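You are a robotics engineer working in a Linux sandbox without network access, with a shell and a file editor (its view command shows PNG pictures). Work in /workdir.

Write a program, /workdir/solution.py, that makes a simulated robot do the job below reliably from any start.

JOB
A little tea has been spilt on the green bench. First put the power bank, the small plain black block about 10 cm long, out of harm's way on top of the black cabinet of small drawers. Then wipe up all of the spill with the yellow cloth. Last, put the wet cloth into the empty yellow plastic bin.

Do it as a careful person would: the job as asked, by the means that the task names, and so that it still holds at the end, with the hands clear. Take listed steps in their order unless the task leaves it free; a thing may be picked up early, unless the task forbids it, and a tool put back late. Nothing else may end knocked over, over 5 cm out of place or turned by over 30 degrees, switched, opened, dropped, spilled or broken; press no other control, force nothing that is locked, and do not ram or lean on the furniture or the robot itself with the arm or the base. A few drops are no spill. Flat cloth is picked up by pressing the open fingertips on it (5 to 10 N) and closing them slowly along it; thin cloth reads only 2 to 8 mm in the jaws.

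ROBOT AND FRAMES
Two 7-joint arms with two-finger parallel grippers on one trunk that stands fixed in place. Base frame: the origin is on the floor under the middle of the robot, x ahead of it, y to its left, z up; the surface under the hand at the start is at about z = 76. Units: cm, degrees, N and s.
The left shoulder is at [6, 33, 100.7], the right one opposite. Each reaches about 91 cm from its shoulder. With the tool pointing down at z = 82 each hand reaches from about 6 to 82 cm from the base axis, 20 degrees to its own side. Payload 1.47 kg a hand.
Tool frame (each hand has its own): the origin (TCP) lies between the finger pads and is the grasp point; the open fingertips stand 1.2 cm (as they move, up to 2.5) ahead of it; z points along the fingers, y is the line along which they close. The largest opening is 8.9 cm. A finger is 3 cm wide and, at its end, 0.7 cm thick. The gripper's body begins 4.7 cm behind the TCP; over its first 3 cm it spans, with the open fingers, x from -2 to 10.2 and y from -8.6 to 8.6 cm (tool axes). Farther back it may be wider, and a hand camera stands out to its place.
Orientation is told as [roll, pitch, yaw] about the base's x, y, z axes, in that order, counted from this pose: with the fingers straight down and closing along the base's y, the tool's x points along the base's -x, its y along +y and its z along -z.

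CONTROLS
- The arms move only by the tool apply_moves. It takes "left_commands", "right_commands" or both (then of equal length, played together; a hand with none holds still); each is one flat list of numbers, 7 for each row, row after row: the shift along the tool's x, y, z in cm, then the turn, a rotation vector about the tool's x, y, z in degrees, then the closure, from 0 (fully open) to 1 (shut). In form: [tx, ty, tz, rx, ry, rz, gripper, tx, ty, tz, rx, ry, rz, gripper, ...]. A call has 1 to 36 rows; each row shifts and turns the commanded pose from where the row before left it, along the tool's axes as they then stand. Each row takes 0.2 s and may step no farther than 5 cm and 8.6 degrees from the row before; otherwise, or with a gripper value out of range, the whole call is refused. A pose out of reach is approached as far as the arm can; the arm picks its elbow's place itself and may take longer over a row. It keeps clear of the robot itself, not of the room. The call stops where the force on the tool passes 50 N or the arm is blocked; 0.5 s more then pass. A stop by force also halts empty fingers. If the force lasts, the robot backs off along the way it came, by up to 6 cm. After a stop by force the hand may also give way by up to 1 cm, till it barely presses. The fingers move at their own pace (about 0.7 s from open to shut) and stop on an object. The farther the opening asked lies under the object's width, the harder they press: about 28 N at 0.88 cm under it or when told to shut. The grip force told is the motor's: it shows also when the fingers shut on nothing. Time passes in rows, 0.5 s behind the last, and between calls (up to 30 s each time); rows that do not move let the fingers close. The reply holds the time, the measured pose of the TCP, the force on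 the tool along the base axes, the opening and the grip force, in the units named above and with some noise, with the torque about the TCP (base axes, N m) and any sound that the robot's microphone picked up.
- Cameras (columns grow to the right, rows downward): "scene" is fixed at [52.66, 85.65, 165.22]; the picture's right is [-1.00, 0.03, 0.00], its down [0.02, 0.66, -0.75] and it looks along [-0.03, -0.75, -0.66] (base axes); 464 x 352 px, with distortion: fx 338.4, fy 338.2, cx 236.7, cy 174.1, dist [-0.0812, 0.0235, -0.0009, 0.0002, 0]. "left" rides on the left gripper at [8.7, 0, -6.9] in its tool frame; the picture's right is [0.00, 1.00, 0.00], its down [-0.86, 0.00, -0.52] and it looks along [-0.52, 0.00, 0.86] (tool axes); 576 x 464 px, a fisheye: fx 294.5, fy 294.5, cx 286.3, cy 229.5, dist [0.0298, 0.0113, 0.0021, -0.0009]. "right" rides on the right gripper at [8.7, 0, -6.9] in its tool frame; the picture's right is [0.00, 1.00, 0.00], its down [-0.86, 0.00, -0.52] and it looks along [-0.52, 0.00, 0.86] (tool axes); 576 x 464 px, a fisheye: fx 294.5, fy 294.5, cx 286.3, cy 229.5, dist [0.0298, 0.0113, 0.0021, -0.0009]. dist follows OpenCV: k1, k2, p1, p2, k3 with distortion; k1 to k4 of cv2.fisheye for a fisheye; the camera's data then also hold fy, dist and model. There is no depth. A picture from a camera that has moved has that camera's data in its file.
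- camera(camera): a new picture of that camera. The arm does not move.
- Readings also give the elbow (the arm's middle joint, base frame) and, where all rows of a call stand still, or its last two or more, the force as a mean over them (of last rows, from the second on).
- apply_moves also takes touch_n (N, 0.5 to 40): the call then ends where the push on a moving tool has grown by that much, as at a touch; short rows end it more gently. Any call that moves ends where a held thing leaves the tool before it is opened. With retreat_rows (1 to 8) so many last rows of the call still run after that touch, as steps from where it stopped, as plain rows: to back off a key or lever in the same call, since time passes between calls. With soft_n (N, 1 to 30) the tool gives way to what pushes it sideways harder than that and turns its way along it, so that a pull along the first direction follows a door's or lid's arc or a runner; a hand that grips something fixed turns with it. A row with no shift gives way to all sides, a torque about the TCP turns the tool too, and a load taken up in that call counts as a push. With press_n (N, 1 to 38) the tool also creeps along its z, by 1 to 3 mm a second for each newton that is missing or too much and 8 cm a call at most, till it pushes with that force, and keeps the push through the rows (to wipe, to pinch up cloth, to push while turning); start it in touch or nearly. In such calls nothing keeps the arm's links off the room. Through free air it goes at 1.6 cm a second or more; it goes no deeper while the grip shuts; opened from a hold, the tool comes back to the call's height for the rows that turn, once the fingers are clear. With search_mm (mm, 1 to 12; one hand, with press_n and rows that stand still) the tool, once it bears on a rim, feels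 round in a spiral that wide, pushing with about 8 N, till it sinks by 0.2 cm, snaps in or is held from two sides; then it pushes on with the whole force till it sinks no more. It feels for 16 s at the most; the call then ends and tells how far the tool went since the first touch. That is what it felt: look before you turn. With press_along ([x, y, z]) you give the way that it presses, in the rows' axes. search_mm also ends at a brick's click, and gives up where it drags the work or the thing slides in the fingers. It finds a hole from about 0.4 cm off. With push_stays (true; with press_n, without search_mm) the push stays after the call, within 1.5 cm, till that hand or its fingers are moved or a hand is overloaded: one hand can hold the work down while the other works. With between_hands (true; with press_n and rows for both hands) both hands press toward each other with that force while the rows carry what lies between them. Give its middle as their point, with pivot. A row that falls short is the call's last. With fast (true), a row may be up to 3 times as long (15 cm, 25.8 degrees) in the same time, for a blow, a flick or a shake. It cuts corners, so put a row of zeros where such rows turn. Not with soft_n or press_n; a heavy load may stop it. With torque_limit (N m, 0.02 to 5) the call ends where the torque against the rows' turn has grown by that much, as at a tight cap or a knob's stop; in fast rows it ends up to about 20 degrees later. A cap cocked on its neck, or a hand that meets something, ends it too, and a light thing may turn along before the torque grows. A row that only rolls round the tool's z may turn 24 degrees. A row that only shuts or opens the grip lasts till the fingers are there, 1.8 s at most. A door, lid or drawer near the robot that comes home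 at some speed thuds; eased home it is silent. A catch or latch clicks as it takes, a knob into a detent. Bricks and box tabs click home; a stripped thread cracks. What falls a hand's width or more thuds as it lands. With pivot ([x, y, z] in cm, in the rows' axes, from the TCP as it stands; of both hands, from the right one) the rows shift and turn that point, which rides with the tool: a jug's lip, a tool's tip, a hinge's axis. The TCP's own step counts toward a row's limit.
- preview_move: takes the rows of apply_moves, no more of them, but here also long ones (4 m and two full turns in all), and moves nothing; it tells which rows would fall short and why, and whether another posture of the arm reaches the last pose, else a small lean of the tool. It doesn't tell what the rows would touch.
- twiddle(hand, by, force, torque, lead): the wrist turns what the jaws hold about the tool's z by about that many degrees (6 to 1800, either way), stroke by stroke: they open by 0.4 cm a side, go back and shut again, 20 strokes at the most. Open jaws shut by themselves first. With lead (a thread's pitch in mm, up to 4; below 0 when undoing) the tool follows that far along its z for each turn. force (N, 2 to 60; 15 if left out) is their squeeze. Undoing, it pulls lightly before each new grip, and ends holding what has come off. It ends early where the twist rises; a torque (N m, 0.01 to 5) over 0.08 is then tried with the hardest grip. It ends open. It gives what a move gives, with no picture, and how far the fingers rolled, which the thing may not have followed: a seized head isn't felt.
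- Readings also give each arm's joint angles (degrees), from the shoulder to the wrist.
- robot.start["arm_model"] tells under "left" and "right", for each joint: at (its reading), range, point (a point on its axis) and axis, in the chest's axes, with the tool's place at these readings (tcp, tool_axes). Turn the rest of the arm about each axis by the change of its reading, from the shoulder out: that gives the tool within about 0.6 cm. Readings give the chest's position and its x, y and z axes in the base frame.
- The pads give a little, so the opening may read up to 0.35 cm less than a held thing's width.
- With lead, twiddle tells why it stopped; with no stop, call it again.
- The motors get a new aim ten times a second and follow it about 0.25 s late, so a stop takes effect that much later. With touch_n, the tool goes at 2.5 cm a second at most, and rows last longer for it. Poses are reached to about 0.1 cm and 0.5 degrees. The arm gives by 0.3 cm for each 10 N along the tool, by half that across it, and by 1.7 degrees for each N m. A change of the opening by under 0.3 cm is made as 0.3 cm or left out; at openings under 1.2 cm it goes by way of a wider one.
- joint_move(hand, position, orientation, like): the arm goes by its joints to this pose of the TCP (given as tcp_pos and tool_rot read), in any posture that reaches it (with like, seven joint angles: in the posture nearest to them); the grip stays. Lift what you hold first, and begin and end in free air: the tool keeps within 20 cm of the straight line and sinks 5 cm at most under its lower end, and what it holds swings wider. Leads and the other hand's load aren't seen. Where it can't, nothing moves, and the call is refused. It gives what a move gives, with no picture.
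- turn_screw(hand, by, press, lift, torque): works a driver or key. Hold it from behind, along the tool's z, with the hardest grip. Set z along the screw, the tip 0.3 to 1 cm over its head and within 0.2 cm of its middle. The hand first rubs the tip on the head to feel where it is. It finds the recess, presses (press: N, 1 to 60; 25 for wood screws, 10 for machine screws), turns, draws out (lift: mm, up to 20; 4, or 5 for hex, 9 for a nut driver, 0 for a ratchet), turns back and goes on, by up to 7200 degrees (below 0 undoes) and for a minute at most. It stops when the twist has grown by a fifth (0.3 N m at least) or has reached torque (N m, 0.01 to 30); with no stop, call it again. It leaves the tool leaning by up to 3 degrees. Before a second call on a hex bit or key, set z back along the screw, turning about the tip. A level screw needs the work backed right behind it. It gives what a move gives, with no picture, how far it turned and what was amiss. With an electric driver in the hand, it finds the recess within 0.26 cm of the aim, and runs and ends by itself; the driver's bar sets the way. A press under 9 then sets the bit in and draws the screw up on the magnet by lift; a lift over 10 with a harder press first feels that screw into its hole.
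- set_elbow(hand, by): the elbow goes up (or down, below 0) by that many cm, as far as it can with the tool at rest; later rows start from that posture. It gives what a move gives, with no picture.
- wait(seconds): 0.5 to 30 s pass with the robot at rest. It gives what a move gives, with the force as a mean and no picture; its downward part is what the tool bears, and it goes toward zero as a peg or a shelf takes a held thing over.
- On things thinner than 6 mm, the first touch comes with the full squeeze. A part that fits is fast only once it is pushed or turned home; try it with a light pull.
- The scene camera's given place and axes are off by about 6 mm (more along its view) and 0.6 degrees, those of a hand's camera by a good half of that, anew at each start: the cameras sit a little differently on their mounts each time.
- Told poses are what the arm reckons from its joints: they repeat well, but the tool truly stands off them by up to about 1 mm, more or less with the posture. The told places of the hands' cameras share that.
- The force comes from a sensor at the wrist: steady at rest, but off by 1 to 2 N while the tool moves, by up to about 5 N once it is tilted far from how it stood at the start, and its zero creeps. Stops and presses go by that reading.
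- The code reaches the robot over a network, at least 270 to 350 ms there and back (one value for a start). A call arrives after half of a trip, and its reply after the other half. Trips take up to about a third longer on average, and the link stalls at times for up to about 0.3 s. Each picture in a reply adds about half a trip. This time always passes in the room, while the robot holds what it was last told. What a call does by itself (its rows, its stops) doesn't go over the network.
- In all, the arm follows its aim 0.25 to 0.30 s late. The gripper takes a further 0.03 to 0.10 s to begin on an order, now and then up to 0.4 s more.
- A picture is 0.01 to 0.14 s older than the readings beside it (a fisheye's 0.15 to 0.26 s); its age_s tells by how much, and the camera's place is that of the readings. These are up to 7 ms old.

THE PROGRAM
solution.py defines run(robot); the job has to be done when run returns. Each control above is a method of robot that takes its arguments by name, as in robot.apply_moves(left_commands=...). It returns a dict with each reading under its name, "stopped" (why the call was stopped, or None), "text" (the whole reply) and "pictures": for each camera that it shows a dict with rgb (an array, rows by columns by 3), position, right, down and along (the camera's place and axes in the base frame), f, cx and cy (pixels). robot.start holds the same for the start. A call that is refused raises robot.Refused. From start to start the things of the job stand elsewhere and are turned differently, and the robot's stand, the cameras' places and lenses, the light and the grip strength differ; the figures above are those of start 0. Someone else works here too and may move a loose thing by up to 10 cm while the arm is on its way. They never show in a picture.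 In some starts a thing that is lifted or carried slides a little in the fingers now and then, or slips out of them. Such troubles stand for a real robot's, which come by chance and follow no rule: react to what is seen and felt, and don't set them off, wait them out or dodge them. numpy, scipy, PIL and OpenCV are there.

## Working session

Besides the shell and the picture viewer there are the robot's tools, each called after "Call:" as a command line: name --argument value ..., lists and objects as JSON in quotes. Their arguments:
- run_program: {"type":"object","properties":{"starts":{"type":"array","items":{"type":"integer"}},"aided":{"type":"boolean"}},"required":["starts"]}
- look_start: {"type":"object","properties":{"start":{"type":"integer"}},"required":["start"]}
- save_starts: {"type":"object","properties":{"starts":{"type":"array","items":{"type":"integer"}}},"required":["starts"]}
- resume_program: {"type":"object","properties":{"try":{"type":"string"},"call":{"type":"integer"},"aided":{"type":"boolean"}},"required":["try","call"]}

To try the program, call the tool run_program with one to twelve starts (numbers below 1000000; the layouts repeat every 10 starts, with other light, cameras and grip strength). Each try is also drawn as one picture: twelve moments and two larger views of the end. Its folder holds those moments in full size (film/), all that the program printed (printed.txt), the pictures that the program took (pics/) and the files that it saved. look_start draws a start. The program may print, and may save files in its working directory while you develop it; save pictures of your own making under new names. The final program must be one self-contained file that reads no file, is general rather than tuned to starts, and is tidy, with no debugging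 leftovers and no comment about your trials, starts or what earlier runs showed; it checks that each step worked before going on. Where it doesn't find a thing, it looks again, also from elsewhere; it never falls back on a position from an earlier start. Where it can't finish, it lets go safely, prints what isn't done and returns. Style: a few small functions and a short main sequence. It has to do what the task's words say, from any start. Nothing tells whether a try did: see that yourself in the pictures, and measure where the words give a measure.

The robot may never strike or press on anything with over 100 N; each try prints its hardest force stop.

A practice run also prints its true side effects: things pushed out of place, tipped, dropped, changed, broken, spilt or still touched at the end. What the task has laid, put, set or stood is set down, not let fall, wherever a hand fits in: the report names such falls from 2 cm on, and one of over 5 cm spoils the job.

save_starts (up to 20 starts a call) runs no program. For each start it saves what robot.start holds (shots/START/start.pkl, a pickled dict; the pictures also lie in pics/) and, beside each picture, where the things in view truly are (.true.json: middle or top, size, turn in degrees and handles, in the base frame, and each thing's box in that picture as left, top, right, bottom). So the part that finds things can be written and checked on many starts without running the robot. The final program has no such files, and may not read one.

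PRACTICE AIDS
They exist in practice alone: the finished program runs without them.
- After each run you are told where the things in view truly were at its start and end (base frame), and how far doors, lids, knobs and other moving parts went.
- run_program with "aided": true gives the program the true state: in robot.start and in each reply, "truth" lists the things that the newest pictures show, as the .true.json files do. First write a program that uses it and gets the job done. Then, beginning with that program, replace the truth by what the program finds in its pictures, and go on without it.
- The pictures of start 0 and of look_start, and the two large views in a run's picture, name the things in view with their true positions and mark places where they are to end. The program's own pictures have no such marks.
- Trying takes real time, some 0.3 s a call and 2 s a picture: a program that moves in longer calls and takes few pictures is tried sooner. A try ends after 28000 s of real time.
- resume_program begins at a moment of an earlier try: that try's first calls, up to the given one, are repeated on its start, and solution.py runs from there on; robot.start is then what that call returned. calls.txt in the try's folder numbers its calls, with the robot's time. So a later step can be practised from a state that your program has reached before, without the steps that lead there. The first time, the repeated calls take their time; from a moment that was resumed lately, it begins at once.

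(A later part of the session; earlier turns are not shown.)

Call:
run_program --starts '[0]' --aided true

```text
start 0: the program ran to its end; ended at 310 s after 125 calls; force stops 0; side effects: none; picture: runs/008_start0/film.png
truly, at the start (base frame, cm): power bank middle [53.7, 35.0, 77.1], turned 107.0 degrees; parts cabinet top top [83.5, 3.0, 106.0], turned -90.0 degrees; microfibre cloth middle [34.4, 2.7, 76.3], its own corners [[28.5, 9.0, 76.5], [28.4, -2.6, 76.5], [39.9, -3.5, 76.3], [40.1, 8.2, 76.3]], 100% lying open; parts bin middle [60.7, -2.5, 82.2], turned 38.0 degrees
truly, at the end (base frame, cm): power bank middle [62.5, 34.0, 77.1], turned -179.0 degrees; parts cabinet top top [83.5, 3.0, 106.0], turned -90.0 degrees; microfibre cloth middle [34.4, 2.7, 76.3], its own corners [[28.5, 9.0, 76.5], [28.4, -2.6, 76.5], [39.9, -3.5, 76.3], [40.1, 8.2, 76.3]], 100% lying open; parts bin middle [60.7, -2.5, 82.2], turned 38.0 degrees; top left parts cabinet drawer middle [83.0, 17.5, 100.8], slid to 0.0 (shut 0.0, open 12.5); top second parts cabinet drawer middle [83.0, 7.8, 100.8], slid to 0.0 (shut 0.0, open 12.5); second left parts cabinet drawer middle [83.0, 17.5, 93.5], slid to 0.0 (shut 0.0, open 12.5); top third parts cabinet drawer middle [83.0, -1.9, 100.8], slid to 0.0 (shut 0.0, open 12.5); second second parts cabinet drawer middle [83.0, 7.8, 93.5], slid to 0.0 (shut 0.0, open 12.5)
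truly, parts that move: top left parts cabinet drawer slides from 0 (shut) to 125 (open) mm: 0 at the start, 0 to 0 on the way, 0 at the end; top second parts cabinet drawer slides from 0 (shut) to 125 (open) mm: 0 at the start, 0 to 0 on the way, 0 at the end; second left parts cabinet drawer slides from 0 (shut) to 125 (open) mm: 0 at the start, 0 to 0 on the way, 0 at the end; top third parts cabinet drawer slides from 0 (shut) to 125 (open) mm: 0 at the start, 0 to 0 on the way, 0 at the end; second second parts cabinet drawer slides from 0 (shut) to 125 (open) mm: 0 at the start, 0 to 0 on the way, 0 at the end; third left parts cabinet drawer slides from 0 (shut) to 125 (open) mm: 0 at the start, 0 to 0 on the way, 0 at the end; bottom left parts cabinet drawer slides from 0 (shut) to 125 (open) mm: 0 at the start, 0 to 0 on the way, 0 at the end; bottom second parts cabinet drawer slides from 0 (shut) to 125 (open) mm: 0 at the start, 0 to 0 on the way, 0 at the end
nd_bin  -> Box(57.78 0.23 131.8 )
   find_bank  -> Box(61.69 33.81 0.0 )
   best_plan ['take the power bank'] -> Plan(9.90 left Pose(61.18 33.81 78.82 180.0 52.0))
   best_plan ['take the power bank'] -> Plan(9.90 left Pose(61.18 33.81 78.82 180.0 52.0))
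114 t283 l n4  [49.97, 18.19, 118.11] [0.1, 35.1, -179.9] o 7.81 F [0.5, -0.1, -0.8] j [-42, -42, 44, 118, 31, 59, -4]  
115 t287 l n15  [61.12, 33.67, 86.73] [0.1, 51.8, 179.9] o 7.81 F [0.3, 0.3, -0.7] j [-9, 18, 9, 145, 1, -35, -4]  
116 camera left [('power bank', [62.5, 34.0, 77.1], -179.0), ('microfibre', [34.4, 2.7, 76.3], None), ('parts bin', [60.7, -2.5, 82.2], 38.0)]
   find_bin  -> None
   find_bank  -> None
117 t292 l n15  [49.95, 18.11, 118.07] [0.1, 35.2, -179.9] o 7.81 F [0.4, 0.0, -0.7] j [-47, -46, 46, 118, 36, 61, -8]  
118 camera left [('power bank', [62.5, 34.0, 77.1], -179.0), ('microfibre', [34.4, 2.7, 76.3], None), ('parts bin', [60.7, -2.5, 82.2], 38.0)]
   find_bin  -> Box(57.76 0.26 132.1 )
   find_bank  -> Box(61.69 33.87 180.8 )
   best_plan ['take the power bank'] -> Plan(9.90 left Pose(61.17 33.87 78.82 180.8 52.0))
   best_plan ['take the power bank'] -> Plan(9.90 left Pose(61.17 33.87 78.82 180.8 52.0))
119 t295 l n4  [49.95, 18.12, 118.06] [0.1, 35.2, -179.9] o 7.81 F [0.5, 0.1, -0.7] j [-47, -46, 46, 118, 36, 61, -8]  
120 t300 l n15  [61.14, 33.78, 86.78] [-0.1, 51.9, -179.4] o 7.81 F [0.4, -0.1, -0.2] j [-15, 19, 16, 145, 7, -36, -9]  
121 camera left [('power bank', [62.5, 34.0, 77.1], -179.0), ('microfibre', [34.4, 2.7, 76.3], None), ('parts bin', [60.7, -2.5, 82.2], 38.0)]
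   find_bin  -> None
   find_bank  -> None
122 t305 l n15  [50.03, 18.03, 118.05] [0.4, 35.2, -179.7] o 7.81 F [0.5, 0.3, -0.8] j [-39, -41, 43, 119, 28, 57, -2]  
123 camera left [('power bank', [62.5, 34.0, 77.1], -179.0), ('microfibre', [34.4, 2.7, 76.3], None), ('parts bin', [60.7, -2.5, 82.2], 38.0)]
   find_bin  -> Box(57.93 0.21 131.5 )
   find_bank  -> Box(61.88 33.83 180.8 )
   best_plan ['take the power bank'] -> Plan(9.90 left Pose(61.37 33.82 78.82 180.8 52.0))
trouble: the power bank does not stay in one place
124 t308 l n4  [50.03, 18.05, 118.03] [0.4, 35.2, -179.6] o 8.89 F [0.5, 0.4, -0.7] j [-39, -41, 43, 119, 28, 57, -2]  
125 t310 r n4  [35.98, -36.02, 119.98] [0.2, -0.1, -89.8] o 8.89 F [-0.2, 0.4, -0.2] j [12, -28, -11, 104, -5, 103, -89]  
Stopped: the power bank does not stay in one place
Not done: put the power bank on the cabinet; wipe up the spill; put the cloth in the bin
```

```bash
cd /workdir && cat dev/main.py
```

```text
"""Put the power bank on the drawer cabinet, wipe up the tea, and lay the cloth in the yellow bin.

Units are cm, degrees and N, in the robot's base frame. All seeing is done with the hand cameras:
each picture is laid out as a map of the bench plane, and boxes of known size are fitted to its colours.
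The cabinet's top is in reach only for a hand that leans far forward, so the power bank is first laid
lengthwise on a free patch of bench, where it needs that, and then taken with the leaning hand.
"""
from collections import namedtuple
from functools import lru_cache
from itertools import product

import cv2
import numpy as np
from scipy.spatial.transform import Rotation

BENCH = 76.0
BANK_SIZE = (9.5, 5.0, 2.2)
BIN_SIZE = (23.5, 15.0, 12.5)
CABINET_SIZE = (38.8, 14.8, 30.0)
CABINET_TOP = BENCH + CABINET_SIZE[2]
HANDLE_DEPTH = 1.5
CLUTTER_TOP = BENCH + 19.0

WIDE_OPEN = 8.9
BANK_OPENING = 7.8
ARM_LENGTH = 64.2

CELL = 0.2
ORIGIN = np.array([16.0, -50.0])
SHAPE = (450, 600)
GRID = np.moveaxis(np.indices(SHAPE), 0, -1) * CELL + ORIGIN

Box = namedtuple("Box", "x y yaw size")
Pose = namedtuple("Pose", "x y z yaw pitch")
Plan = namedtuple("Plan", "score hand pose")


class Trouble(Exception):
    """A step did not go as planned."""


# ---------------------------------------------------------------- geometry

def heading(yaw):
    return np.array([np.cos(np.radians(yaw)), np.sin(np.radians(yaw))])


def wrap(angle, period=360):
    return (angle + period / 2) % period - period / 2


def apart(a, b):
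    return np.hypot(a[0] - b[0], a[1] - b[1])


def raised(pose, by):
    return pose._replace(z=pose.z + by)


def tool_axes(yaw, pitch, roll=0.0):
    """The tool's axes as columns. The camera is on the side away from yaw; a positive pitch raises it."""
    return Rotation.from_euler("xyz", [roll, pitch, yaw], degrees=True).as_matrix() * [-1, 1, -1]


def to_base(pose, points):
    return points @ tool_axes(pose.yaw, pose.pitch).T + pose[:3]


def tip_reach(opening):
    """How far the fingertips stand ahead of the TCP."""
    return np.sqrt(5.5 ** 2 - (opening / 2 - 0.9) ** 2) - 3.0


def block(*spans):
    """Points at most 1.5 cm apart that fill a block, given by its spans along x, y and z."""
    return np.array(list(product(*(np.linspace(a, b, int(abs(b - a) / 1.5) + 2) for a, b in spans))))


def finger_parts(opening):
    """The palm, the fingers and their links, as blocks in the tool frame."""
    half = opening / 2
    parts = [block((-2.5, 2.5), (-5.2, 5.2), (-9, -4.7))]
    for side in (-1, 1):
        parts.append(block((-1.6, 1.6), (side * half, side * (half + 1.4)), (-2.5, tip_reach(opening))))
        parts.append(block((-1, 1), (side * half, side * (5.2 + 0.4 * opening)), (-8, -3.4)))
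    return parts


@lru_cache
def hand_points(opening):
    """The whole hand in the tool frame: fingers, housing, camera with its stalk, and the box opposite."""
    return np.vstack([*finger_parts(opening), block((-3.8, 3.8), (-5.2, 5.2), (-20, -10)),
                      block((3.8, 10.8), (-1.5, 1.5), (-12.5, -6.7)), block((-6, -3.3), (-1.6, 1.6), (-12.3, -8))])


HELD_CLOTH = block((-6, 6), (-3.6, 3.6), (0, 5.5))


def corners(box, grow=0.0):
    along, across = heading(box.yaw) * (box.size[0] / 2 + grow), heading(box.yaw + 90) * (box.size[1] / 2 + grow)
    return np.array([[*(box[:2] + a * along + b * across), BENCH + c * box.size[2]]
                     for a, b, c in product((-1, 1), (-1, 1), (0, 1))])


def in_frame_of(box, points):
    return (points[..., :2] - box[:2]) @ np.array([heading(box.yaw), heading(box.yaw + 90)]).T


def box_distance(box, points):
    """Each point's distance from a box that stands on the bench; below 0 inside it."""
    beyond = np.column_stack([np.abs(in_frame_of(box, points)), points[:, 2] - BENCH]) - np.multiply(box.size, [.5, .5, 1])
    return np.linalg.norm(np.maximum(beyond, 0), axis=1) + np.minimum(beyond.max(1), 0)


def walls(box, thickness=0.5):
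    length, width, height = box.size
    return [Box(*(box[:2] + heading(box.yaw + turn) * (depth - thickness) / 2), box.yaw + turn, (thickness, span, height))
            for turn, depth, span in ((0, length, width), (90, width, length), (180, length, width), (270, width, length))]


# ---------------------------------------------------------------- maps of the bench plane

def distance_to(mask):
    return cv2.distanceTransform(np.uint8(~mask), cv2.DIST_L2, 5) * CELL


def value_at(chart, points):
    cells = np.clip(np.int32((points[..., :2] - ORIGIN) / CELL + 0.5), 0, np.subtract(SHAPE, 1))
    return chart[cells[..., 0], cells[..., 1]]


def without_lines(mask, width):
    size = int(width / CELL) | 1
    return cv2.morphologyEx(np.uint8(mask), cv2.MORPH_OPEN, np.ones((size, size), np.uint8)).view(bool)


def blobs(mask, least_area):
    """The connected patches of a map that cover at least that many square cm, the largest first."""
    _, labels, stats, _ = cv2.connectedComponentsWithStats(np.uint8(mask))
    areas = stats[:, cv2.CC_STAT_AREA] * CELL ** 2
    return [labels == i for i in np.argsort(-areas) if i and areas[i] >= least_area]


def outline(mask):
    """The smallest flat box round a patch, with its longer side first."""
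    (x, y), (length, width), yaw = cv2.minAreaRect(np.float32(GRID[mask]))
    return Box(x, y, yaw, (length, width, 0)) if length >= width else Box(x, y, yaw + 90, (width, length, 0))


def filled(points):
    """The map of the convex hull of points on the bench."""
    hull = cv2.convexHull(np.int32((points[:, :2] - ORIGIN)[:, ::-1] / CELL * 16))
    return cv2.fillConvexPoly(np.zeros(SHAPE, np.uint8), hull, 1, shift=4).view(bool)


# ---------------------------------------------------------------- seeing

def to_pixels(picture, points):
    """Where a fisheye picture shows points of the base frame."""
    axes = np.array([picture["right"], picture["down"], picture["along"]])
    x, y, z = np.moveaxis((points - picture["position"]) @ axes.T, -1, 0)
    radius = np.hypot(x, y) + 1e-9
    angle = np.arctan2(radius, z)
    scale = angle * np.polyval([*picture["dist"][::-1], 1], angle ** 2) / radius
    return np.float32(np.stack([picture["f"] * x * scale + picture["cx"], picture["fy"] * y * scale + picture["cy"]], -1))


class View:
    """A hand camera's picture, laid out on the bench plane and sorted by colour."""

    def __init__(self, picture, own_parts):
        self.eye = np.array(picture["position"], float)
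        pixels = to_pixels(picture, np.dstack([GRID, np.full(SHAPE, BENCH)]))
        blind = np.zeros(picture["rgb"].shape[:2], np.uint8)
        for part in own_parts:
            cv2.fillConvexPoly(blind, cv2.convexHull(np.int32(to_pixels(picture, part))), 1)
        clear = 1 - cv2.dilate(blind, np.ones((19, 19), np.uint8))
        self.seen = np.pad(cv2.remap(clear, pixels, None, cv2.INTER_NEAREST)[10:-10, 10:-10] > 0, 10)
        self.seen &= np.linalg.norm(pixels - [picture["cx"], picture["cy"]], axis=-1) < 1.1 * picture["f"]

        rgb = cv2.remap(cv2.GaussianBlur(np.float32(picture["rgb"]), (0, 0), 0.8), pixels, None, cv2.INTER_LINEAR,
                        borderMode=cv2.BORDER_REPLICATE)
        r, g, b = np.moveaxis(rgb / (rgb[..., 1:2] + 10), -1, 0)
        self.light, self.gold = rgb[..., 1], g - b
        self.green = self.seen & (g - r > 0.27) & (g - b > 0.04)
        self.yellow = self.seen & (g - b > 0.43) & (g - r < 0.1) & (g - r > -0.45)
        self.grey = self.seen & ~self.green & (r - b < 0.17) & (r - b > -0.36) & (g - b < 0.24)

        warm = ~self.green & (r - b > 0.2)
        olive = (g - b) - 0.36 * (g - r)
        olive -= np.median(olive[self.green]) if self.green.any() else 0
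        self.olive = np.where(self.green & (distance_to(warm) > 1.2), olive, 0)
        surround = cv2.morphologyEx(self.light, cv2.MORPH_CLOSE, np.ones((7, 7), np.uint8))
        self.cords = self.seen & (self.light < 0.9 * surround)
        top = sum(blobs(self.green, 100), np.zeros(SHAPE, bool))
        self.bench = filled(corners(outline(top))) if top.any() else top

    def shadow(self, box, grow=0.0):
        """The part of the bench that a box covers or hides from this camera."""
        points = corners(box, grow)
        stretch = (self.eye[2] - BENCH) / np.maximum(self.eye[2] - points[:, 2:], 1.0)
        return filled(self.eye[:2] + (points[:, :2] - self.eye[:2]) * stretch)


def refine(box, view, weights):
    """Shift and turn the box until its shadow covers the most weight."""
    def score(trial):
        return weights[view.shadow(trial)].sum()

    moves = [np.multiply(m, [1, 1, 120 / box.size[0]]) for m in product((-1, 0, 1), repeat=3) if 0 < np.abs(m).sum() < 3]
    best, step = score(box), 2.0
    while step > 0.05:
        before = best
        for move in moves:
            trial = Box(*(box[:3] + move * step), box.size)
            value = score(trial)
            if value > best:
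                box, best = trial, value
        if best == before:
            step /= 2
    return best, box


def fit_boxes(size, view, pro, contra):
    """A box of that size for each large patch of its colour (pro), the best fit first."""
    weights = cv2.GaussianBlur(np.float32(pro) - np.float32(contra), (0, 0), 0.4 / CELL)
    nearer = 1 - min(size[2] / 2 / (view.eye[2] - BENCH), 0.25)
    fits = []
    for blob in blobs(pro, 0.4 * size[0] * size[1])[:6]:
        x, y = view.eye[:2] + (GRID[blob].mean(0) - view.eye[:2]) * nearer
        fits.append(max(refine(Box(x, y, yaw, size), view, weights) for yaw in (0, 45, 90, 135)))
    return [box for _, box in sorted(fits, reverse=True)]


def share(mask, region):
    return np.count_nonzero(mask & region) / max(np.count_nonzero(region), 1)


def find_cabinet(view):
    grey = view.grey & view.bench
    for box in fit_boxes(CABINET_SIZE, view, grey, view.green):
        if share(grey, view.shadow(box) & view.bench) > 0.7 and share(view.seen, filled(corners(box))) > 0.9:
            return box
    return None


def find_bin(view):
    for box in fit_boxes(BIN_SIZE, view, view.yellow, view.seen & ~view.yellow):
        shadow = view.shadow(box)
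        if share(view.seen, shadow) > 0.55 and share(view.yellow, shadow & view.seen) > 0.68:
            return box
    return None


def find_bank(view, cabinet):
    """A plain, dark grey block of the right size with bare bench round it."""
    hidden = view.shadow(cabinet, grow=0.8)
    grey = without_lines(view.grey & view.bench & ~hidden, 1.0)
    for box in fit_boxes(BANK_SIZE, view, grey, view.green):
        shadow = view.shadow(box)
        ring = view.shadow(box, grow=2.0) & ~view.shadow(box, grow=0.7)
        open_ring = ring & ~hidden & ~view.yellow
        if share(grey, shadow) > 0.68 and share(view.green, open_ring) > 0.88 and share(view.green, ring) > 0.4:
            if 0.4 < np.median(view.light[shadow]) / np.median(view.light[ring & view.green]) < 1.3:
                return box
    return None


def find_cloth(view, bin_box):
    """The largest patch of deep yellow outside the bin, with nothing but bench round it."""
    hidden = view.shadow(bin_box, grow=1.0)
    for blob in blobs(without_lines(view.yellow & view.bench & ~hidden, 0.6), 15):
        ring = (np.abs(distance_to(blob) - 1.8) < 0.8) & view.bench & ~hidden
        box = outline(blob)
        if box.size[0] < 18 and np.median(view.gold[blob]) > 0.52 and share(view.green, ring) > 0.8:
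            return box
    return None


def find_spill(view):
    """The map of the largest olive patch that lies on the open bench."""
    for blob in blobs(view.olive > 0.1, 3):
        if share(view.green, np.abs(distance_to(blob) - 2.0) < 1.0) > 0.7 and np.median(view.olive[blob]) > 0.13:
            return blob
    return None


# ---------------------------------------------------------------- hands

class Hand:
    """One arm. Its yaw is kept unwrapped, so that a turn goes the way that the wrist allows."""

    def __init__(self, robot, name):
        self.robot, self.name = robot, name
        self.side = 1 if name == "left" else -1
        self.shoulder = np.array([6.0, 33.0 * self.side, 100.7])
        self.closure = 0.0
        self.load = np.empty((0, 3))
        self.read(robot.start)

    def read(self, reply):
        self.roll, pitch, yaw = reply[self.name + "_tool_rot"]
        self.pose = self.unwound(Pose(*reply[self.name + "_tcp_pos"], yaw, pitch))
        self.opening = reply[self.name + "_opening"]

    def bearing(self, place):
        return np.degrees(np.arctan2(place[1] - self.shoulder[1], place[0] - self.shoulder[0]))

    def unwound(self, pose):
        """The same pose, with its yaw as near as can be to the middle of the wrist's range."""
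        middle = self.bearing(pose) + 168 * self.side
        return pose._replace(yaw=middle + wrap(pose.yaw - middle))

    def wrist(self, pose):
        """The two ends of the wrist link, which stands off the tool's axis toward the shoulder."""
        axis = tool_axes(pose.yaw, pose.pitch)[:, 2]
        outward = pose[:3] - self.shoulder
        outward -= axis * (outward @ axis)
        flange = pose[:3] - 24.7 * axis
        return np.array([flange, flange - 7.6 * outward / np.linalg.norm(outward)])

    def slack(self, pose):
        """How much farther the arm could stretch at this pose."""
        return ARM_LENGTH - np.linalg.norm(self.wrist(pose)[1] - self.shoulder)

    def reaches(self, pose):
        return self.slack(pose) >= 0 and abs(pose.yaw - self.bearing(pose) - 168 * self.side) < 162

    def send(self, rows, **options):
        """Play rows of shift, turn and closure. Returns True if they were stopped."""
        for first in range(0, len(rows), 36):
            commands = [float(value) for row in rows[first:first + 36] for value in row]
            reply = self.robot.apply_moves(**{self.name + "_commands": commands}, **options)
            self.read(reply)
            if reply["stopped"]:
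                return True
        return False

    def rows_along(self, goals, step):
        """Rows that lead through the goals, easing in and out on each leg."""
        poses = [np.array([*self.pose, self.roll])]
        for goal in goals:
            start, change = poses[-1], np.array([*goal, 0]) - poses[-1]
            count = int(max(np.linalg.norm(change[:3]) / step, np.linalg.norm(change[3:]) / 5.5)) + 1
            poses += [start + change * t * t * (3 - 2 * t) for t in np.arange(1, count + 1) / count]
        rows = []
        for a, b in zip(poses, poses[1:]):
            inverse = tool_axes(*a[3:]).T
            turn = Rotation.from_matrix(inverse @ tool_axes(*b[3:])).as_rotvec(degrees=True)
            rows.append([*(inverse @ (b[:3] - a[:3])), *turn, self.closure])
        return rows

    def still(self, count):
        return [[0] * 6 + [self.closure]] * count

    def move(self, *goals, step=3.0):
        """Go through free air, and make sure that the last goal is reached."""
        self.send(self.rows_along(goals, step) + self.still(2))
< truncated lines 360-509 >
...p_pose(hand, bank, yaw, pitch, slide=0.0, gap=0.25, floor=BENCH):
    """The pose that holds the bank by its long sides, with the fingertips that gap above its underside."""
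    tilt = np.radians(pitch)
    x, y = bank[:2] + heading(yaw) * (slide + 0.65 * np.sin(tilt))
    z = floor + gap + tip_reach(BANK_SIZE[1]) * np.cos(tilt) + 1.5 * abs(np.sin(tilt))
    return hand.unwound(Pose(x, y, z, yaw, pitch))


def held_bank(pose, bank):
    return (corners(bank) - pose[:3]) @ tool_axes(pose.yaw, pose.pitch)


def above_cabinet(pose):
    """The poses by which a leaning hand comes in over the cabinet's top."""
    x, y = pose[:2] + 3 * heading(pose.yaw)
    return pose._replace(x=x, y=y, z=pose.z + 6), raised(pose, 2.5)


def cabinet_place(room, hand):
    """The pose in which this hand can set the bank down, with the least lean and nearest the top's middle."""
    cabinet = room.cabinet
    outward = wrap(cabinet.yaw + 90, 180)
    for lean in (52, 55, 58):
        for along in sorted(np.arange(-12, 12.1), key=abs):
            spot = cabinet[:2] + heading(cabinet.yaw) * along - heading(outward) * 0.3
            yaw = outward + np.clip(wrap(hand.bearing(spot) - outward), -15, 15)
            pose = grasp_pose(hand, Box(*spot, yaw, BANK_SIZE), yaw + 180, lean, floor=CABINET_TOP)
            if all(hand.slack(p) > 0.3 for p in above_cabinet(pose)):
                return pose
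    return None


def floor_space(room, bank):
    """How far the bank and the fingers beside it are from anything that lies on the bench."""
    across = heading(bank.yaw + 90)
    return value_at(room.litter, np.array([bank[:2] + heading(bank.yaw) * a + across * b
                                           for a in (-4, -2, 0, 2, 4) for b in (-4, -2, 0, 2, 4)])).min()


def leaning_grasps(room, bank, places):
    """Grasps from which the bank can go straight on to the cabinet."""
    for (hand, place), yaw in product(places.items(), (bank.yaw, bank.yaw + 180)):
        if abs(wrap(yaw - 180 - hand.bearing(bank))) < 30 and apart(bank, hand.shoulder) > 52:
            pose = grasp_pose(hand, bank, yaw, place.pitch)
            score = min(room.clearance(hand, pose, BANK_OPENING), floor_space(room, bank))
            if score > 2.0:
                yield Plan(score, hand, pose)


def steep_grasps(room, bank):
    """Grasps from above, with the fingertips high enough to pass over a cord."""
    for hand, flip, pitch, slide in product(room.hands, (0, 180), (0, -15, 15, 30), (0, -1, 1, -2, 2)):
        pose = grasp_pose(hand, bank, bank.yaw + flip, pitch, slide, gap=0.7)
        gap = min(room.clearance(hand, raised(pose, by), BANK_OPENING) for by in (0, 8))
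        effort = abs(pitch) / 60 + 0.3 * abs(slide) + abs(pose.yaw - hand.pose.yaw) / 1000 + apart(pose, hand.shoulder) / 40
        if gap > 0.3:
            yield Plan(min(gap, 3.5) - effort, hand, pose)


def resting_places(room, hand, bank, places):
    """Poses that lay the held bank on bare bench, pointing the way that a leaning hand needs."""
    offset = in_frame_of(bank._replace(yaw=hand.pose.yaw), np.array(hand.pose))
    for x, y, taker in product(range(50, 74, 2), range(-40, 42, 2), places):
        spot = Box(x, y, taker.bearing((x, y)), BANK_SIZE)
        if floor_space(room, spot) < 3.5 or apart(spot, taker.shoulder) < 55:
            continue
        for grasp, flip in product(leaning_grasps(room, spot, {taker: places[taker]}), (0, 180)):
            yaw = spot.yaw + flip
            pose = hand.unwound(Pose(*(spot[:2] + heading(yaw) * offset[0]), hand.pose.z, yaw, hand.pose.pitch))
            gap = min(grasp.score, *(room.clearance(hand, raised(pose, by), BANK_OPENING) for by in (0, 8)))
            if gap > 3.0:
                yield Plan(min(gap, 6) - apart(spot, bank) / 30 - abs(pose.yaw - hand.pose.yaw) / 300, hand, pose)


def plan_grasp(room, places):
    plans = list(leaning_grasps(room, room.bank, places)) or steep_grasps(room, room.bank)
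    return best_plan(plans, "take the power bank")


def holds_bank(hand):
    return abs(hand.opening - BANK_SIZE[1]) < 0.6


def take_bank(room, places):
    """Come near, look again until the bank is where the plan has it, then grip it. Returns the hand."""
    def sighting(view):
        return find_bank(view, room.cabinet)

    for _ in range(5):
        plan = plan_grasp(room, places)
        hand, planned = plan.hand, room.bank
        room.make_way_for(hand)
        hand.release(BANK_OPENING, rows=1)
        room.travel(hand, raised(plan.pose, 8))
        room.bank = room.search(hand, sighting, "the power bank")
        plan = plan_grasp(room, places)
        change = np.abs(np.subtract(raised(plan.pose, 8), hand.pose))
        if plan.hand is hand and change[:3].max() < 2.5 and change[3:].max() < 16 and apart(planned, room.bank) < 2.5:
            break
    else:
        raise Trouble("the power bank does not stay in one place")

    hand.move(raised(plan.pose, 3.5))
    blocked = hand.feel(plan.pose, force=6)
    now = None if blocked else sighting(hand.look())
    if blocked or now and apart(now, room.bank) > 1.5:
        hand.move(raised(hand.pose, 8))
        raise Trouble("the power bank is not between the fingers")
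    hand.grip(4.0)
    hand.grip(0.0, rows=1)
    hand.load = held_bank(hand.pose, room.bank)
    if not holds_bank(hand):
        raise Trouble("the fingers did not close on the power bank")
    return hand


def set_down(hand, pose, opening):
    """Lower what is held until it rests at about that pose, and let go."""
    if not hand.feel(raised(pose, -1.5), force=5, step=0.3):
        raise Trouble("nothing bears what the hand sets down")
    hand.release(opening)


def turn_bank(room, hand, places):
    """Lay the held bank where and how a leaning hand can take it."""
    pose = best_plan(resting_places(room, hand, room.bank, places), "lay the power bank down").pose
    hand.move(raised(hand.pose, 5), step=1.5)
    room.travel(hand, raised(pose, 5))
    hand.move(raised(pose, 1.5))
    if not holds_bank(hand):
        raise Trouble("the power bank slipped")
    room.bank = Box(*to_base(pose, hand.load).mean(0)[:2], pose.yaw, BANK_SIZE)
    set_down(hand, pose, BANK_OPENING)
    hand.move(raised(hand.pose, 8))


def lay_bank_on_cabinet(room, hand, place):
    """Carry the bank up over the free bench, then in over the cabinet, and set it down."""
    high, low = above_cabinet(place)
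    hand.move(raised(hand.pose, 5), step=1.5)
    before = high._replace(x=min(hand.pose.x, place.x - 20), y=hand.pose.y)
    for stop in (before, high):
        room.travel(hand, stop)
        if not holds_bank(hand):
            raise Trouble("the power bank slipped")
    hand.feel(low, force=5, step=1.0)
    set_down(hand, place, BANK_OPENING)
    hand.move(raised(hand.pose, 2.5), high, step=1.5)
    hand.look()
    room.travel(hand, lookouts(hand)[0])
    if find_bank(hand.look(), room.cabinet):
        raise Trouble("the power bank is still on the bench")


def put_bank_away(room):
    places = {hand: place for hand in room.hands if (place := cabinet_place(room, hand))}
    for _ in range(3):
        hand = take_bank(room, places)
        if hand.pose.pitch > 45:
            return lay_bank_on_cabinet(room, hand, places[hand])
        turn_bank(room, hand, places)
    raise Trouble("the power bank cannot be laid so that a leaning hand takes it")


# ---------------------------------------------------------------- the cloth

def holds_cloth(hand):
    return 0.12 < hand.opening < 3.0


def bin_poses(room, hand):
    """Poses with the shut hand lengthwise in the bin and its fingertips just above the floor."""
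    for flip, shift, pitch in product((0, 180), (1.7, 0.5, 3.0), (0, 12, -12)):
        yaw = room.bin.yaw + flip
        pose = hand.unwound(Pose(*(room.bin[:2] + heading(yaw) * shift), BENCH + 4.2, yaw, pitch))
        gap = min(room.clearance(hand, raised(pose, by), 1.0, HELD_CLOTH) for by in (0, 8, 16))
        if gap > 0.3:
            yield Plan(min(gap, 1.7) - abs(pitch) / 50 - abs(shift - 1.7) / 10 - abs(pose.yaw - hand.pose.yaw) / 2000, hand, pose)


def pinches(room, hand):
    """Poses that set the open fingertips on the cloth, square to its edges where there is room."""
    cloth = room.cloth
    oblong = cloth.size[0] - cloth.size[1]
    for turn in range(0, 360, 15):
        pose = hand.unwound(Pose(cloth.x, cloth.y, BENCH + 1.6, cloth.yaw + turn, 0))
        gap = min(room.clearance(hand, raised(pose, by), WIDE_OPEN) for by in (0, 10))
        effort = abs(wrap(turn, 90)) / 30 + oblong * abs(wrap(turn, 180)) / 300 + abs(pose.yaw - hand.pose.yaw) / 1000
        if gap > 0.5:
            yield Plan(min(gap, 4) - effort, hand, pose)


def take_cloth(room, hand):
    """Come near, look again until the cloth is where the plan has it, then pinch it up."""
    room.make_way_for(hand)
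    hand.release(WIDE_OPEN, rows=1)
    for _ in range(5):
        room.travel(hand, raised(best_plan(pinches(room, hand), "take the cloth").pose, 9))
        room.cloth = room.search(hand, lambda view: find_cloth(view, room.bin), "the cloth")
        pose = best_plan(pinches(room, hand), "take the cloth").pose
        if apart(pose, hand.pose) < 2.5 and abs(pose.yaw - hand.pose.yaw) < 20:
            break
    else:
        raise Trouble("the cloth does not stay in one place")
    hand.move(raised(pose, 3))
    hand.feel(raised(pose, -1.5), force=4, step=0.3)
    hand.send(hand.still(5), press_n=7)
    hand.grip(0.0, rows=25, press_n=7)
    hand.move(raised(hand.pose, 8), step=1.5)
    hand.load = HELD_CLOTH
    if not holds_cloth(hand):
        raise Trouble("the fingers did not catch the cloth")


def wiping_paths(room, hand, wet):
    """Zigzags that drag the cloth broadside over the wet area, in lanes narrower than a fingertip."""
    for yaw in range(0, 360, 15):
        frame = Box(0, 0, yaw, None)
        extent = in_frame_of(frame, GRID[wet])
        low, high = extent.min(0) - [1.0, 3.5], extent.max(0) + [1.0, 3.5]
        lanes = np.linspace(low[0], high[0], int((high[0] - low[0]) / 1.6) + 2)
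        ends = [(a, b) for i, a in enumerate(lanes) for b in (low[1], high[1])[::(-1) ** i]]
        path = [Pose(*(heading(yaw) * a + heading(yaw + 90) * b), BENCH + 3.0, yaw, 0) for a, b in ends]
        path = [p._replace(yaw=hand.unwound(path[0]).yaw) for p in path]
        gap = min(room.clearance(hand, p) for p in path[:2] + path[-2:])
        if gap > 0.5:
            yield Plan(min(gap, 4) - len(lanes) / 4 - abs(path[0].yaw - hand.pose.yaw) / 300, hand, path)


def wipe(room, hand, wet):
    """One round of strokes, there and back. Returns the map of what the cloth has passed over."""
    path = best_plan(wiping_paths(room, hand, wet), "wipe").pose
    room.travel(hand, raised(path[0], 4))
    hand.feel(raised(path[0], -1.5), force=3, step=0.4)
    hand.send(hand.still(3), press_n=6)
    for goal in path[1:] + path[-2::-1]:
        hand.send(hand.rows_along([goal._replace(z=hand.pose.z)], step=1.0), press_n=6)
        if not holds_cloth(hand):
            break
    hand.move(raised(hand.pose, 8), step=2.0)
    if not holds_cloth(hand):
        raise Trouble("the cloth slipped")
    return distance_to(filled(np.array(path))) < 4


def tea_left(room, hand, area):
    """The map of the drops that a close look still finds in the area."""
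    middle = GRID[area].mean(0)
    poses = [hand.view_of(middle + heading(yaw) * 3, 17, yaw) for yaw in hand.pose.yaw + np.array([0, 90, -90, 180])]
    drops, checked = np.zeros(SHAPE, bool), ~area
    for pose in poses:
        if room.clearance(hand, pose) > 3:
            room.travel(hand, pose)
            view = hand.look()
            drops |= sum(blobs((view.olive > 0.07) & area, 0.08), drops)
            checked = checked | view.seen
            if share(checked, area) > 0.97:
                return drops
    raise Trouble("the wiped place cannot be seen")


def wipe_spill(room, hand):
    if not len(hand.load):
        take_cloth(room, hand)
    wet, area = room.spill, distance_to(room.spill) < 4
    for _ in range(5):
        area |= wipe(room, hand, wet)
        wet = tea_left(room, hand, area)
        if not wet.any():
            return
    raise Trouble("some tea is still on the bench")


def put_cloth_in_bin(room, hand):
    if not len(hand.load):
        take_cloth(room, hand)
    for _ in range(5):
        room.travel(hand, raised(best_plan(bin_poses(room, hand), "reach into the bin").pose, 17))
        if not holds_cloth(hand):
            raise Trouble("the cloth slipped")
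        room.bin = room.search(hand, find_bin, "the bin")
        pose = best_plan(bin_poses(room, hand), "reach into the bin").pose
        if apart(pose, hand.pose) < 2.5 and abs(pose.yaw - hand.pose.yaw) < 12:
            break
    else:
        raise Trouble("the bin does not stay in one place")
    hand.move(raised(pose, 15))
    hand.feel(raised(pose, -1.5), force=4, step=0.6)
    if hand.pose.z > pose.z + 2:
        hand.move(raised(pose, 17))
        raise Trouble("the hand met something on its way into the bin")
    hand.release(3.2, rows=8)
    hand.look()
    hand.move(raised(hand.pose, 6), step=0.6)
    hand.look()
    hand.move(raised(pose, 17), step=1.5)
    hand.look()


# ---------------------------------------------------------------- the job

def let_go(room, hand):
    """Set down on the bench whatever the hand still holds, open it and draw back."""
    if hand.closure > 0.9 and hand.opening > 0.12:
        hand.feel(hand.pose._replace(z=BENCH + 1), force=5, step=0.6)
        hand.release(min(hand.opening + 3, WIDE_OPEN))
        hand.move(raised(hand.pose, 8))
    hand.release(WIDE_OPEN, rows=1)


def persist(room, step, *arguments, tries=4):
    """Run a step; after trouble, empty the hands safely and begin it anew."""
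    for left in reversed(range(tries)):
        try:
            return step(room, *arguments)
        except Trouble as trouble:
            print("trouble:", trouble)
            for hand in room.hands:
                let_go(room, hand)
            if not left:
                raise


def cloth_hand(room):
    """The hand that best reaches the cloth, the spill and the bin."""
    places = (room.cloth, room.bin, GRID[room.spill].mean(0))
    return min(room.hands, key=lambda hand: max(apart(place, hand.shoulder) for place in places))


def run(robot):
    hands = [Hand(robot, "left"), Hand(robot, "right")]
    to_do = ["put the power bank on the cabinet", "wipe up the spill", "put the cloth in the bin"]
    try:
        room = survey(robot, hands)
        persist(room, put_bank_away)
        to_do.pop(0)
        hand = cloth_hand(room)
        persist(room, wipe_spill, hand)
        to_do.pop(0)
        persist(room, put_cloth_in_bin, hand)
        to_do.pop(0)
        room.park(hand)
    except (Trouble, robot.Refused) as trouble:
        print("Stopped:", trouble)
    print("Not done: " + "; ".join(to_do) if to_do else "The job is done.")
```

```bash
cd /workdir && cat dev/trace.py dev/mk.sh dev/vis.py dev/mont.py; ls runs runs/008_start0 runs/008_start0/pics; nproc
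```

```text
# ---- development tracing
def _fmt(v):
    if isinstance(v, Box): return 'Box(%.2f %.2f %.1f %s)' % (v.x, v.y, v.yaw, np.round(v.size, 1) if v.size[2] == 0 else '')
    if isinstance(v, Pose): return 'Pose(%.2f %.2f %.2f %.1f %.1f)' % tuple(v)
    if isinstance(v, Plan): return 'Plan(%.2f %s %s)' % (v.score, v.hand.name, _fmt(v.pose if isinstance(v.pose, Pose) else v.pose[0]))
    if isinstance(v, np.ndarray) and v.shape == SHAPE: return 'map(%.2f cm2 at %s)' % (v.sum() * CELL ** 2, np.round(GRID[v].mean(0), 1) if v.any() else '')
    return str(v)
def _wrap(name):
    f = globals()[name]
    def g(*a, **k):
        r = f(*a, **k); print('  ', name, [x for x in a if isinstance(x, str)] or '', '->', _fmt(r)); return r
    globals()[name] = g
for _n in 'find_cabinet find_bin find_bank find_cloth find_spill best_plan cabinet_place tea_left'.split(): _wrap(_n)
_run = run
def run(robot):
    am, cam = robot.apply_moves, robot.camera
    count = [0]
    class Proxy:
        start, Refused = robot.start, robot.Refused
        def apply_moves(self, **k):
            r = am(**k); count[0] += 1; h = 'left' if 'left_commands' in k else 'right'
            print('%d t%.0f %s n%d %s' % (count[0], r['time_s'], h[0], len(k[h + '_commands']) // 7, {a: b for a, b in k.items() if 'comm' not in a} or ''), r[h + '_tcp_pos'], r[h + '_tool_rot'], 'o', r[h + '_opening'], 'F', r[h + '_wrist_force'], 'j', [int(j) for j in r[h + '_joint angles']], (r['stopped'] or '')[:110], [l for l in r['text'].split('\n') if any(w in l for w in ('sound', 'short', 'heard'))] or '')
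            return r
        def camera(self, **k):
            r = cam(**k); count[0] += 1
            print(count[0], 'camera', k['camera'], [(t['name'][:10], t['centre'], t.get('yaw')) for t in r.get('truth', []) if t['name'] in ('power bank', 'parts bin', 'microfibre cloth')] or ''); return r
        def __getattr__(self, n):
            f = getattr(robot, n)
            def g(**k):
                count[0] += 1; print(count[0], n, k); return f(**k)
            return g
    _run(Proxy())
cd /workdir; cat dev/main.py dev/trace.py > solution.py; python3 -c "import solution" && echo ok
import numpy as np, cv2, json, pickle
def load(path):
    d=json.load(open(path.replace('.png','.json')))
    for k in('position','right','down','along','dist'): d[k]=np.array(d[k],float)
    d['rgb']=cv2.imread(path)[:,:,::-1].copy(); return d
def project(pic,pts):
    q=(np.asarray(pts,float)-pic['position'])@np.array([pic['right'],pic['down'],pic['along']]).T
    x,y,z=q[...,0],q[...,1],q[...,2]; k=pic['dist']
    if pic['model']=='fisheye':
        r=np.hypot(x,y)+1e-9; t=np.arctan2(r,z); s=t*(1+k[0]*t**2+k[1]*t**4+k[2]*t**6+k[3]*t**8)/r; u,v=x*s,y*s
    else:
        x,y=x/z,y/z; r2=x*x+y*y; s=1+k[0]*r2+k[1]*r2**2+k[4]*r2**3
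        u=x*s+2*k[2]*x*y+k[3]*(r2+2*x*x); v=y*s+k[2]*(r2+2*y*y)+2*k[3]*x*y
    return np.stack([pic['f']*u+pic['cx'],pic['fy']*v+pic['cy']],-1)
import sys,cv2,numpy as np
out=sys.argv[1]; cols=int(sys.argv[2]); ims=[]
for f in sys.argv[3:]:
    im=cv2.imread(f); im=cv2.resize(im,(576,464)); cv2.putText(im,f.split('/')[-1],(5,20),0,0.6,(0,0,255),2); ims.append(im)
while len(ims)%cols: ims.append(ims[0]*0)
cv2.imwrite(out,np.vstack([np.hstack(ims[i:i+cols]) for i in range(0,len(ims),cols)]))
runs:
002_start0
003_start0
004_start0
007_start0
008_start0

runs/008_start0:
calls.txt
film
film.png
pics
printed.txt
solution.py

runs/008_start0/pics:
000_left.json
000_left.png
000_right.json
000_right.png
000_scene.json
000_scene.png
004_left.json
004_left.png
008_left.json
008_left.png
012_left.json
012_left.png
027_left.json
027_left.png
030_left.json
030_left.png
034_left.json
034_left.png
037_left.json
037_left.png
041_left.json
041_left.png
044_left.json
044_left.png
048_left.json
048_left.png
051_left.json
051_left.png
055_left.json
055_left.png
057_left.json
057_left.png
064_left.json
064_left.png
066_left.json
066_left.png
070_left.json
070_left.png
073_left.json
073_left.png
076_left.json
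076_left.png
079_left.json
079_left.png
083_left.json
083_left.png
086_left.json
086_left.png
089_left.json
089_left.png
092_left.json
092_left.png
098_left.json
098_left.png
100_left.json
100_left.png
104_left.json
104_left.png
106_left.json
106_left.png
110_left.json
110_left.png
112_left.json
112_left.png
116_left.json
116_left.png
118_left.json
118_left.png
122_left.json
122_left.png
124_left.json
124_left.png
130_left.json
130_left.png
132_left.json
132_left.png
135_left.json
135_left.png
138_left.json
138_left.png
141_left.json
141_left.png
143_left.json
143_left.png
147_left.json
147_left.png
149_left.json
149_left.png
153_left.json
153_left.png
155_left.json
155_left.png
2
```

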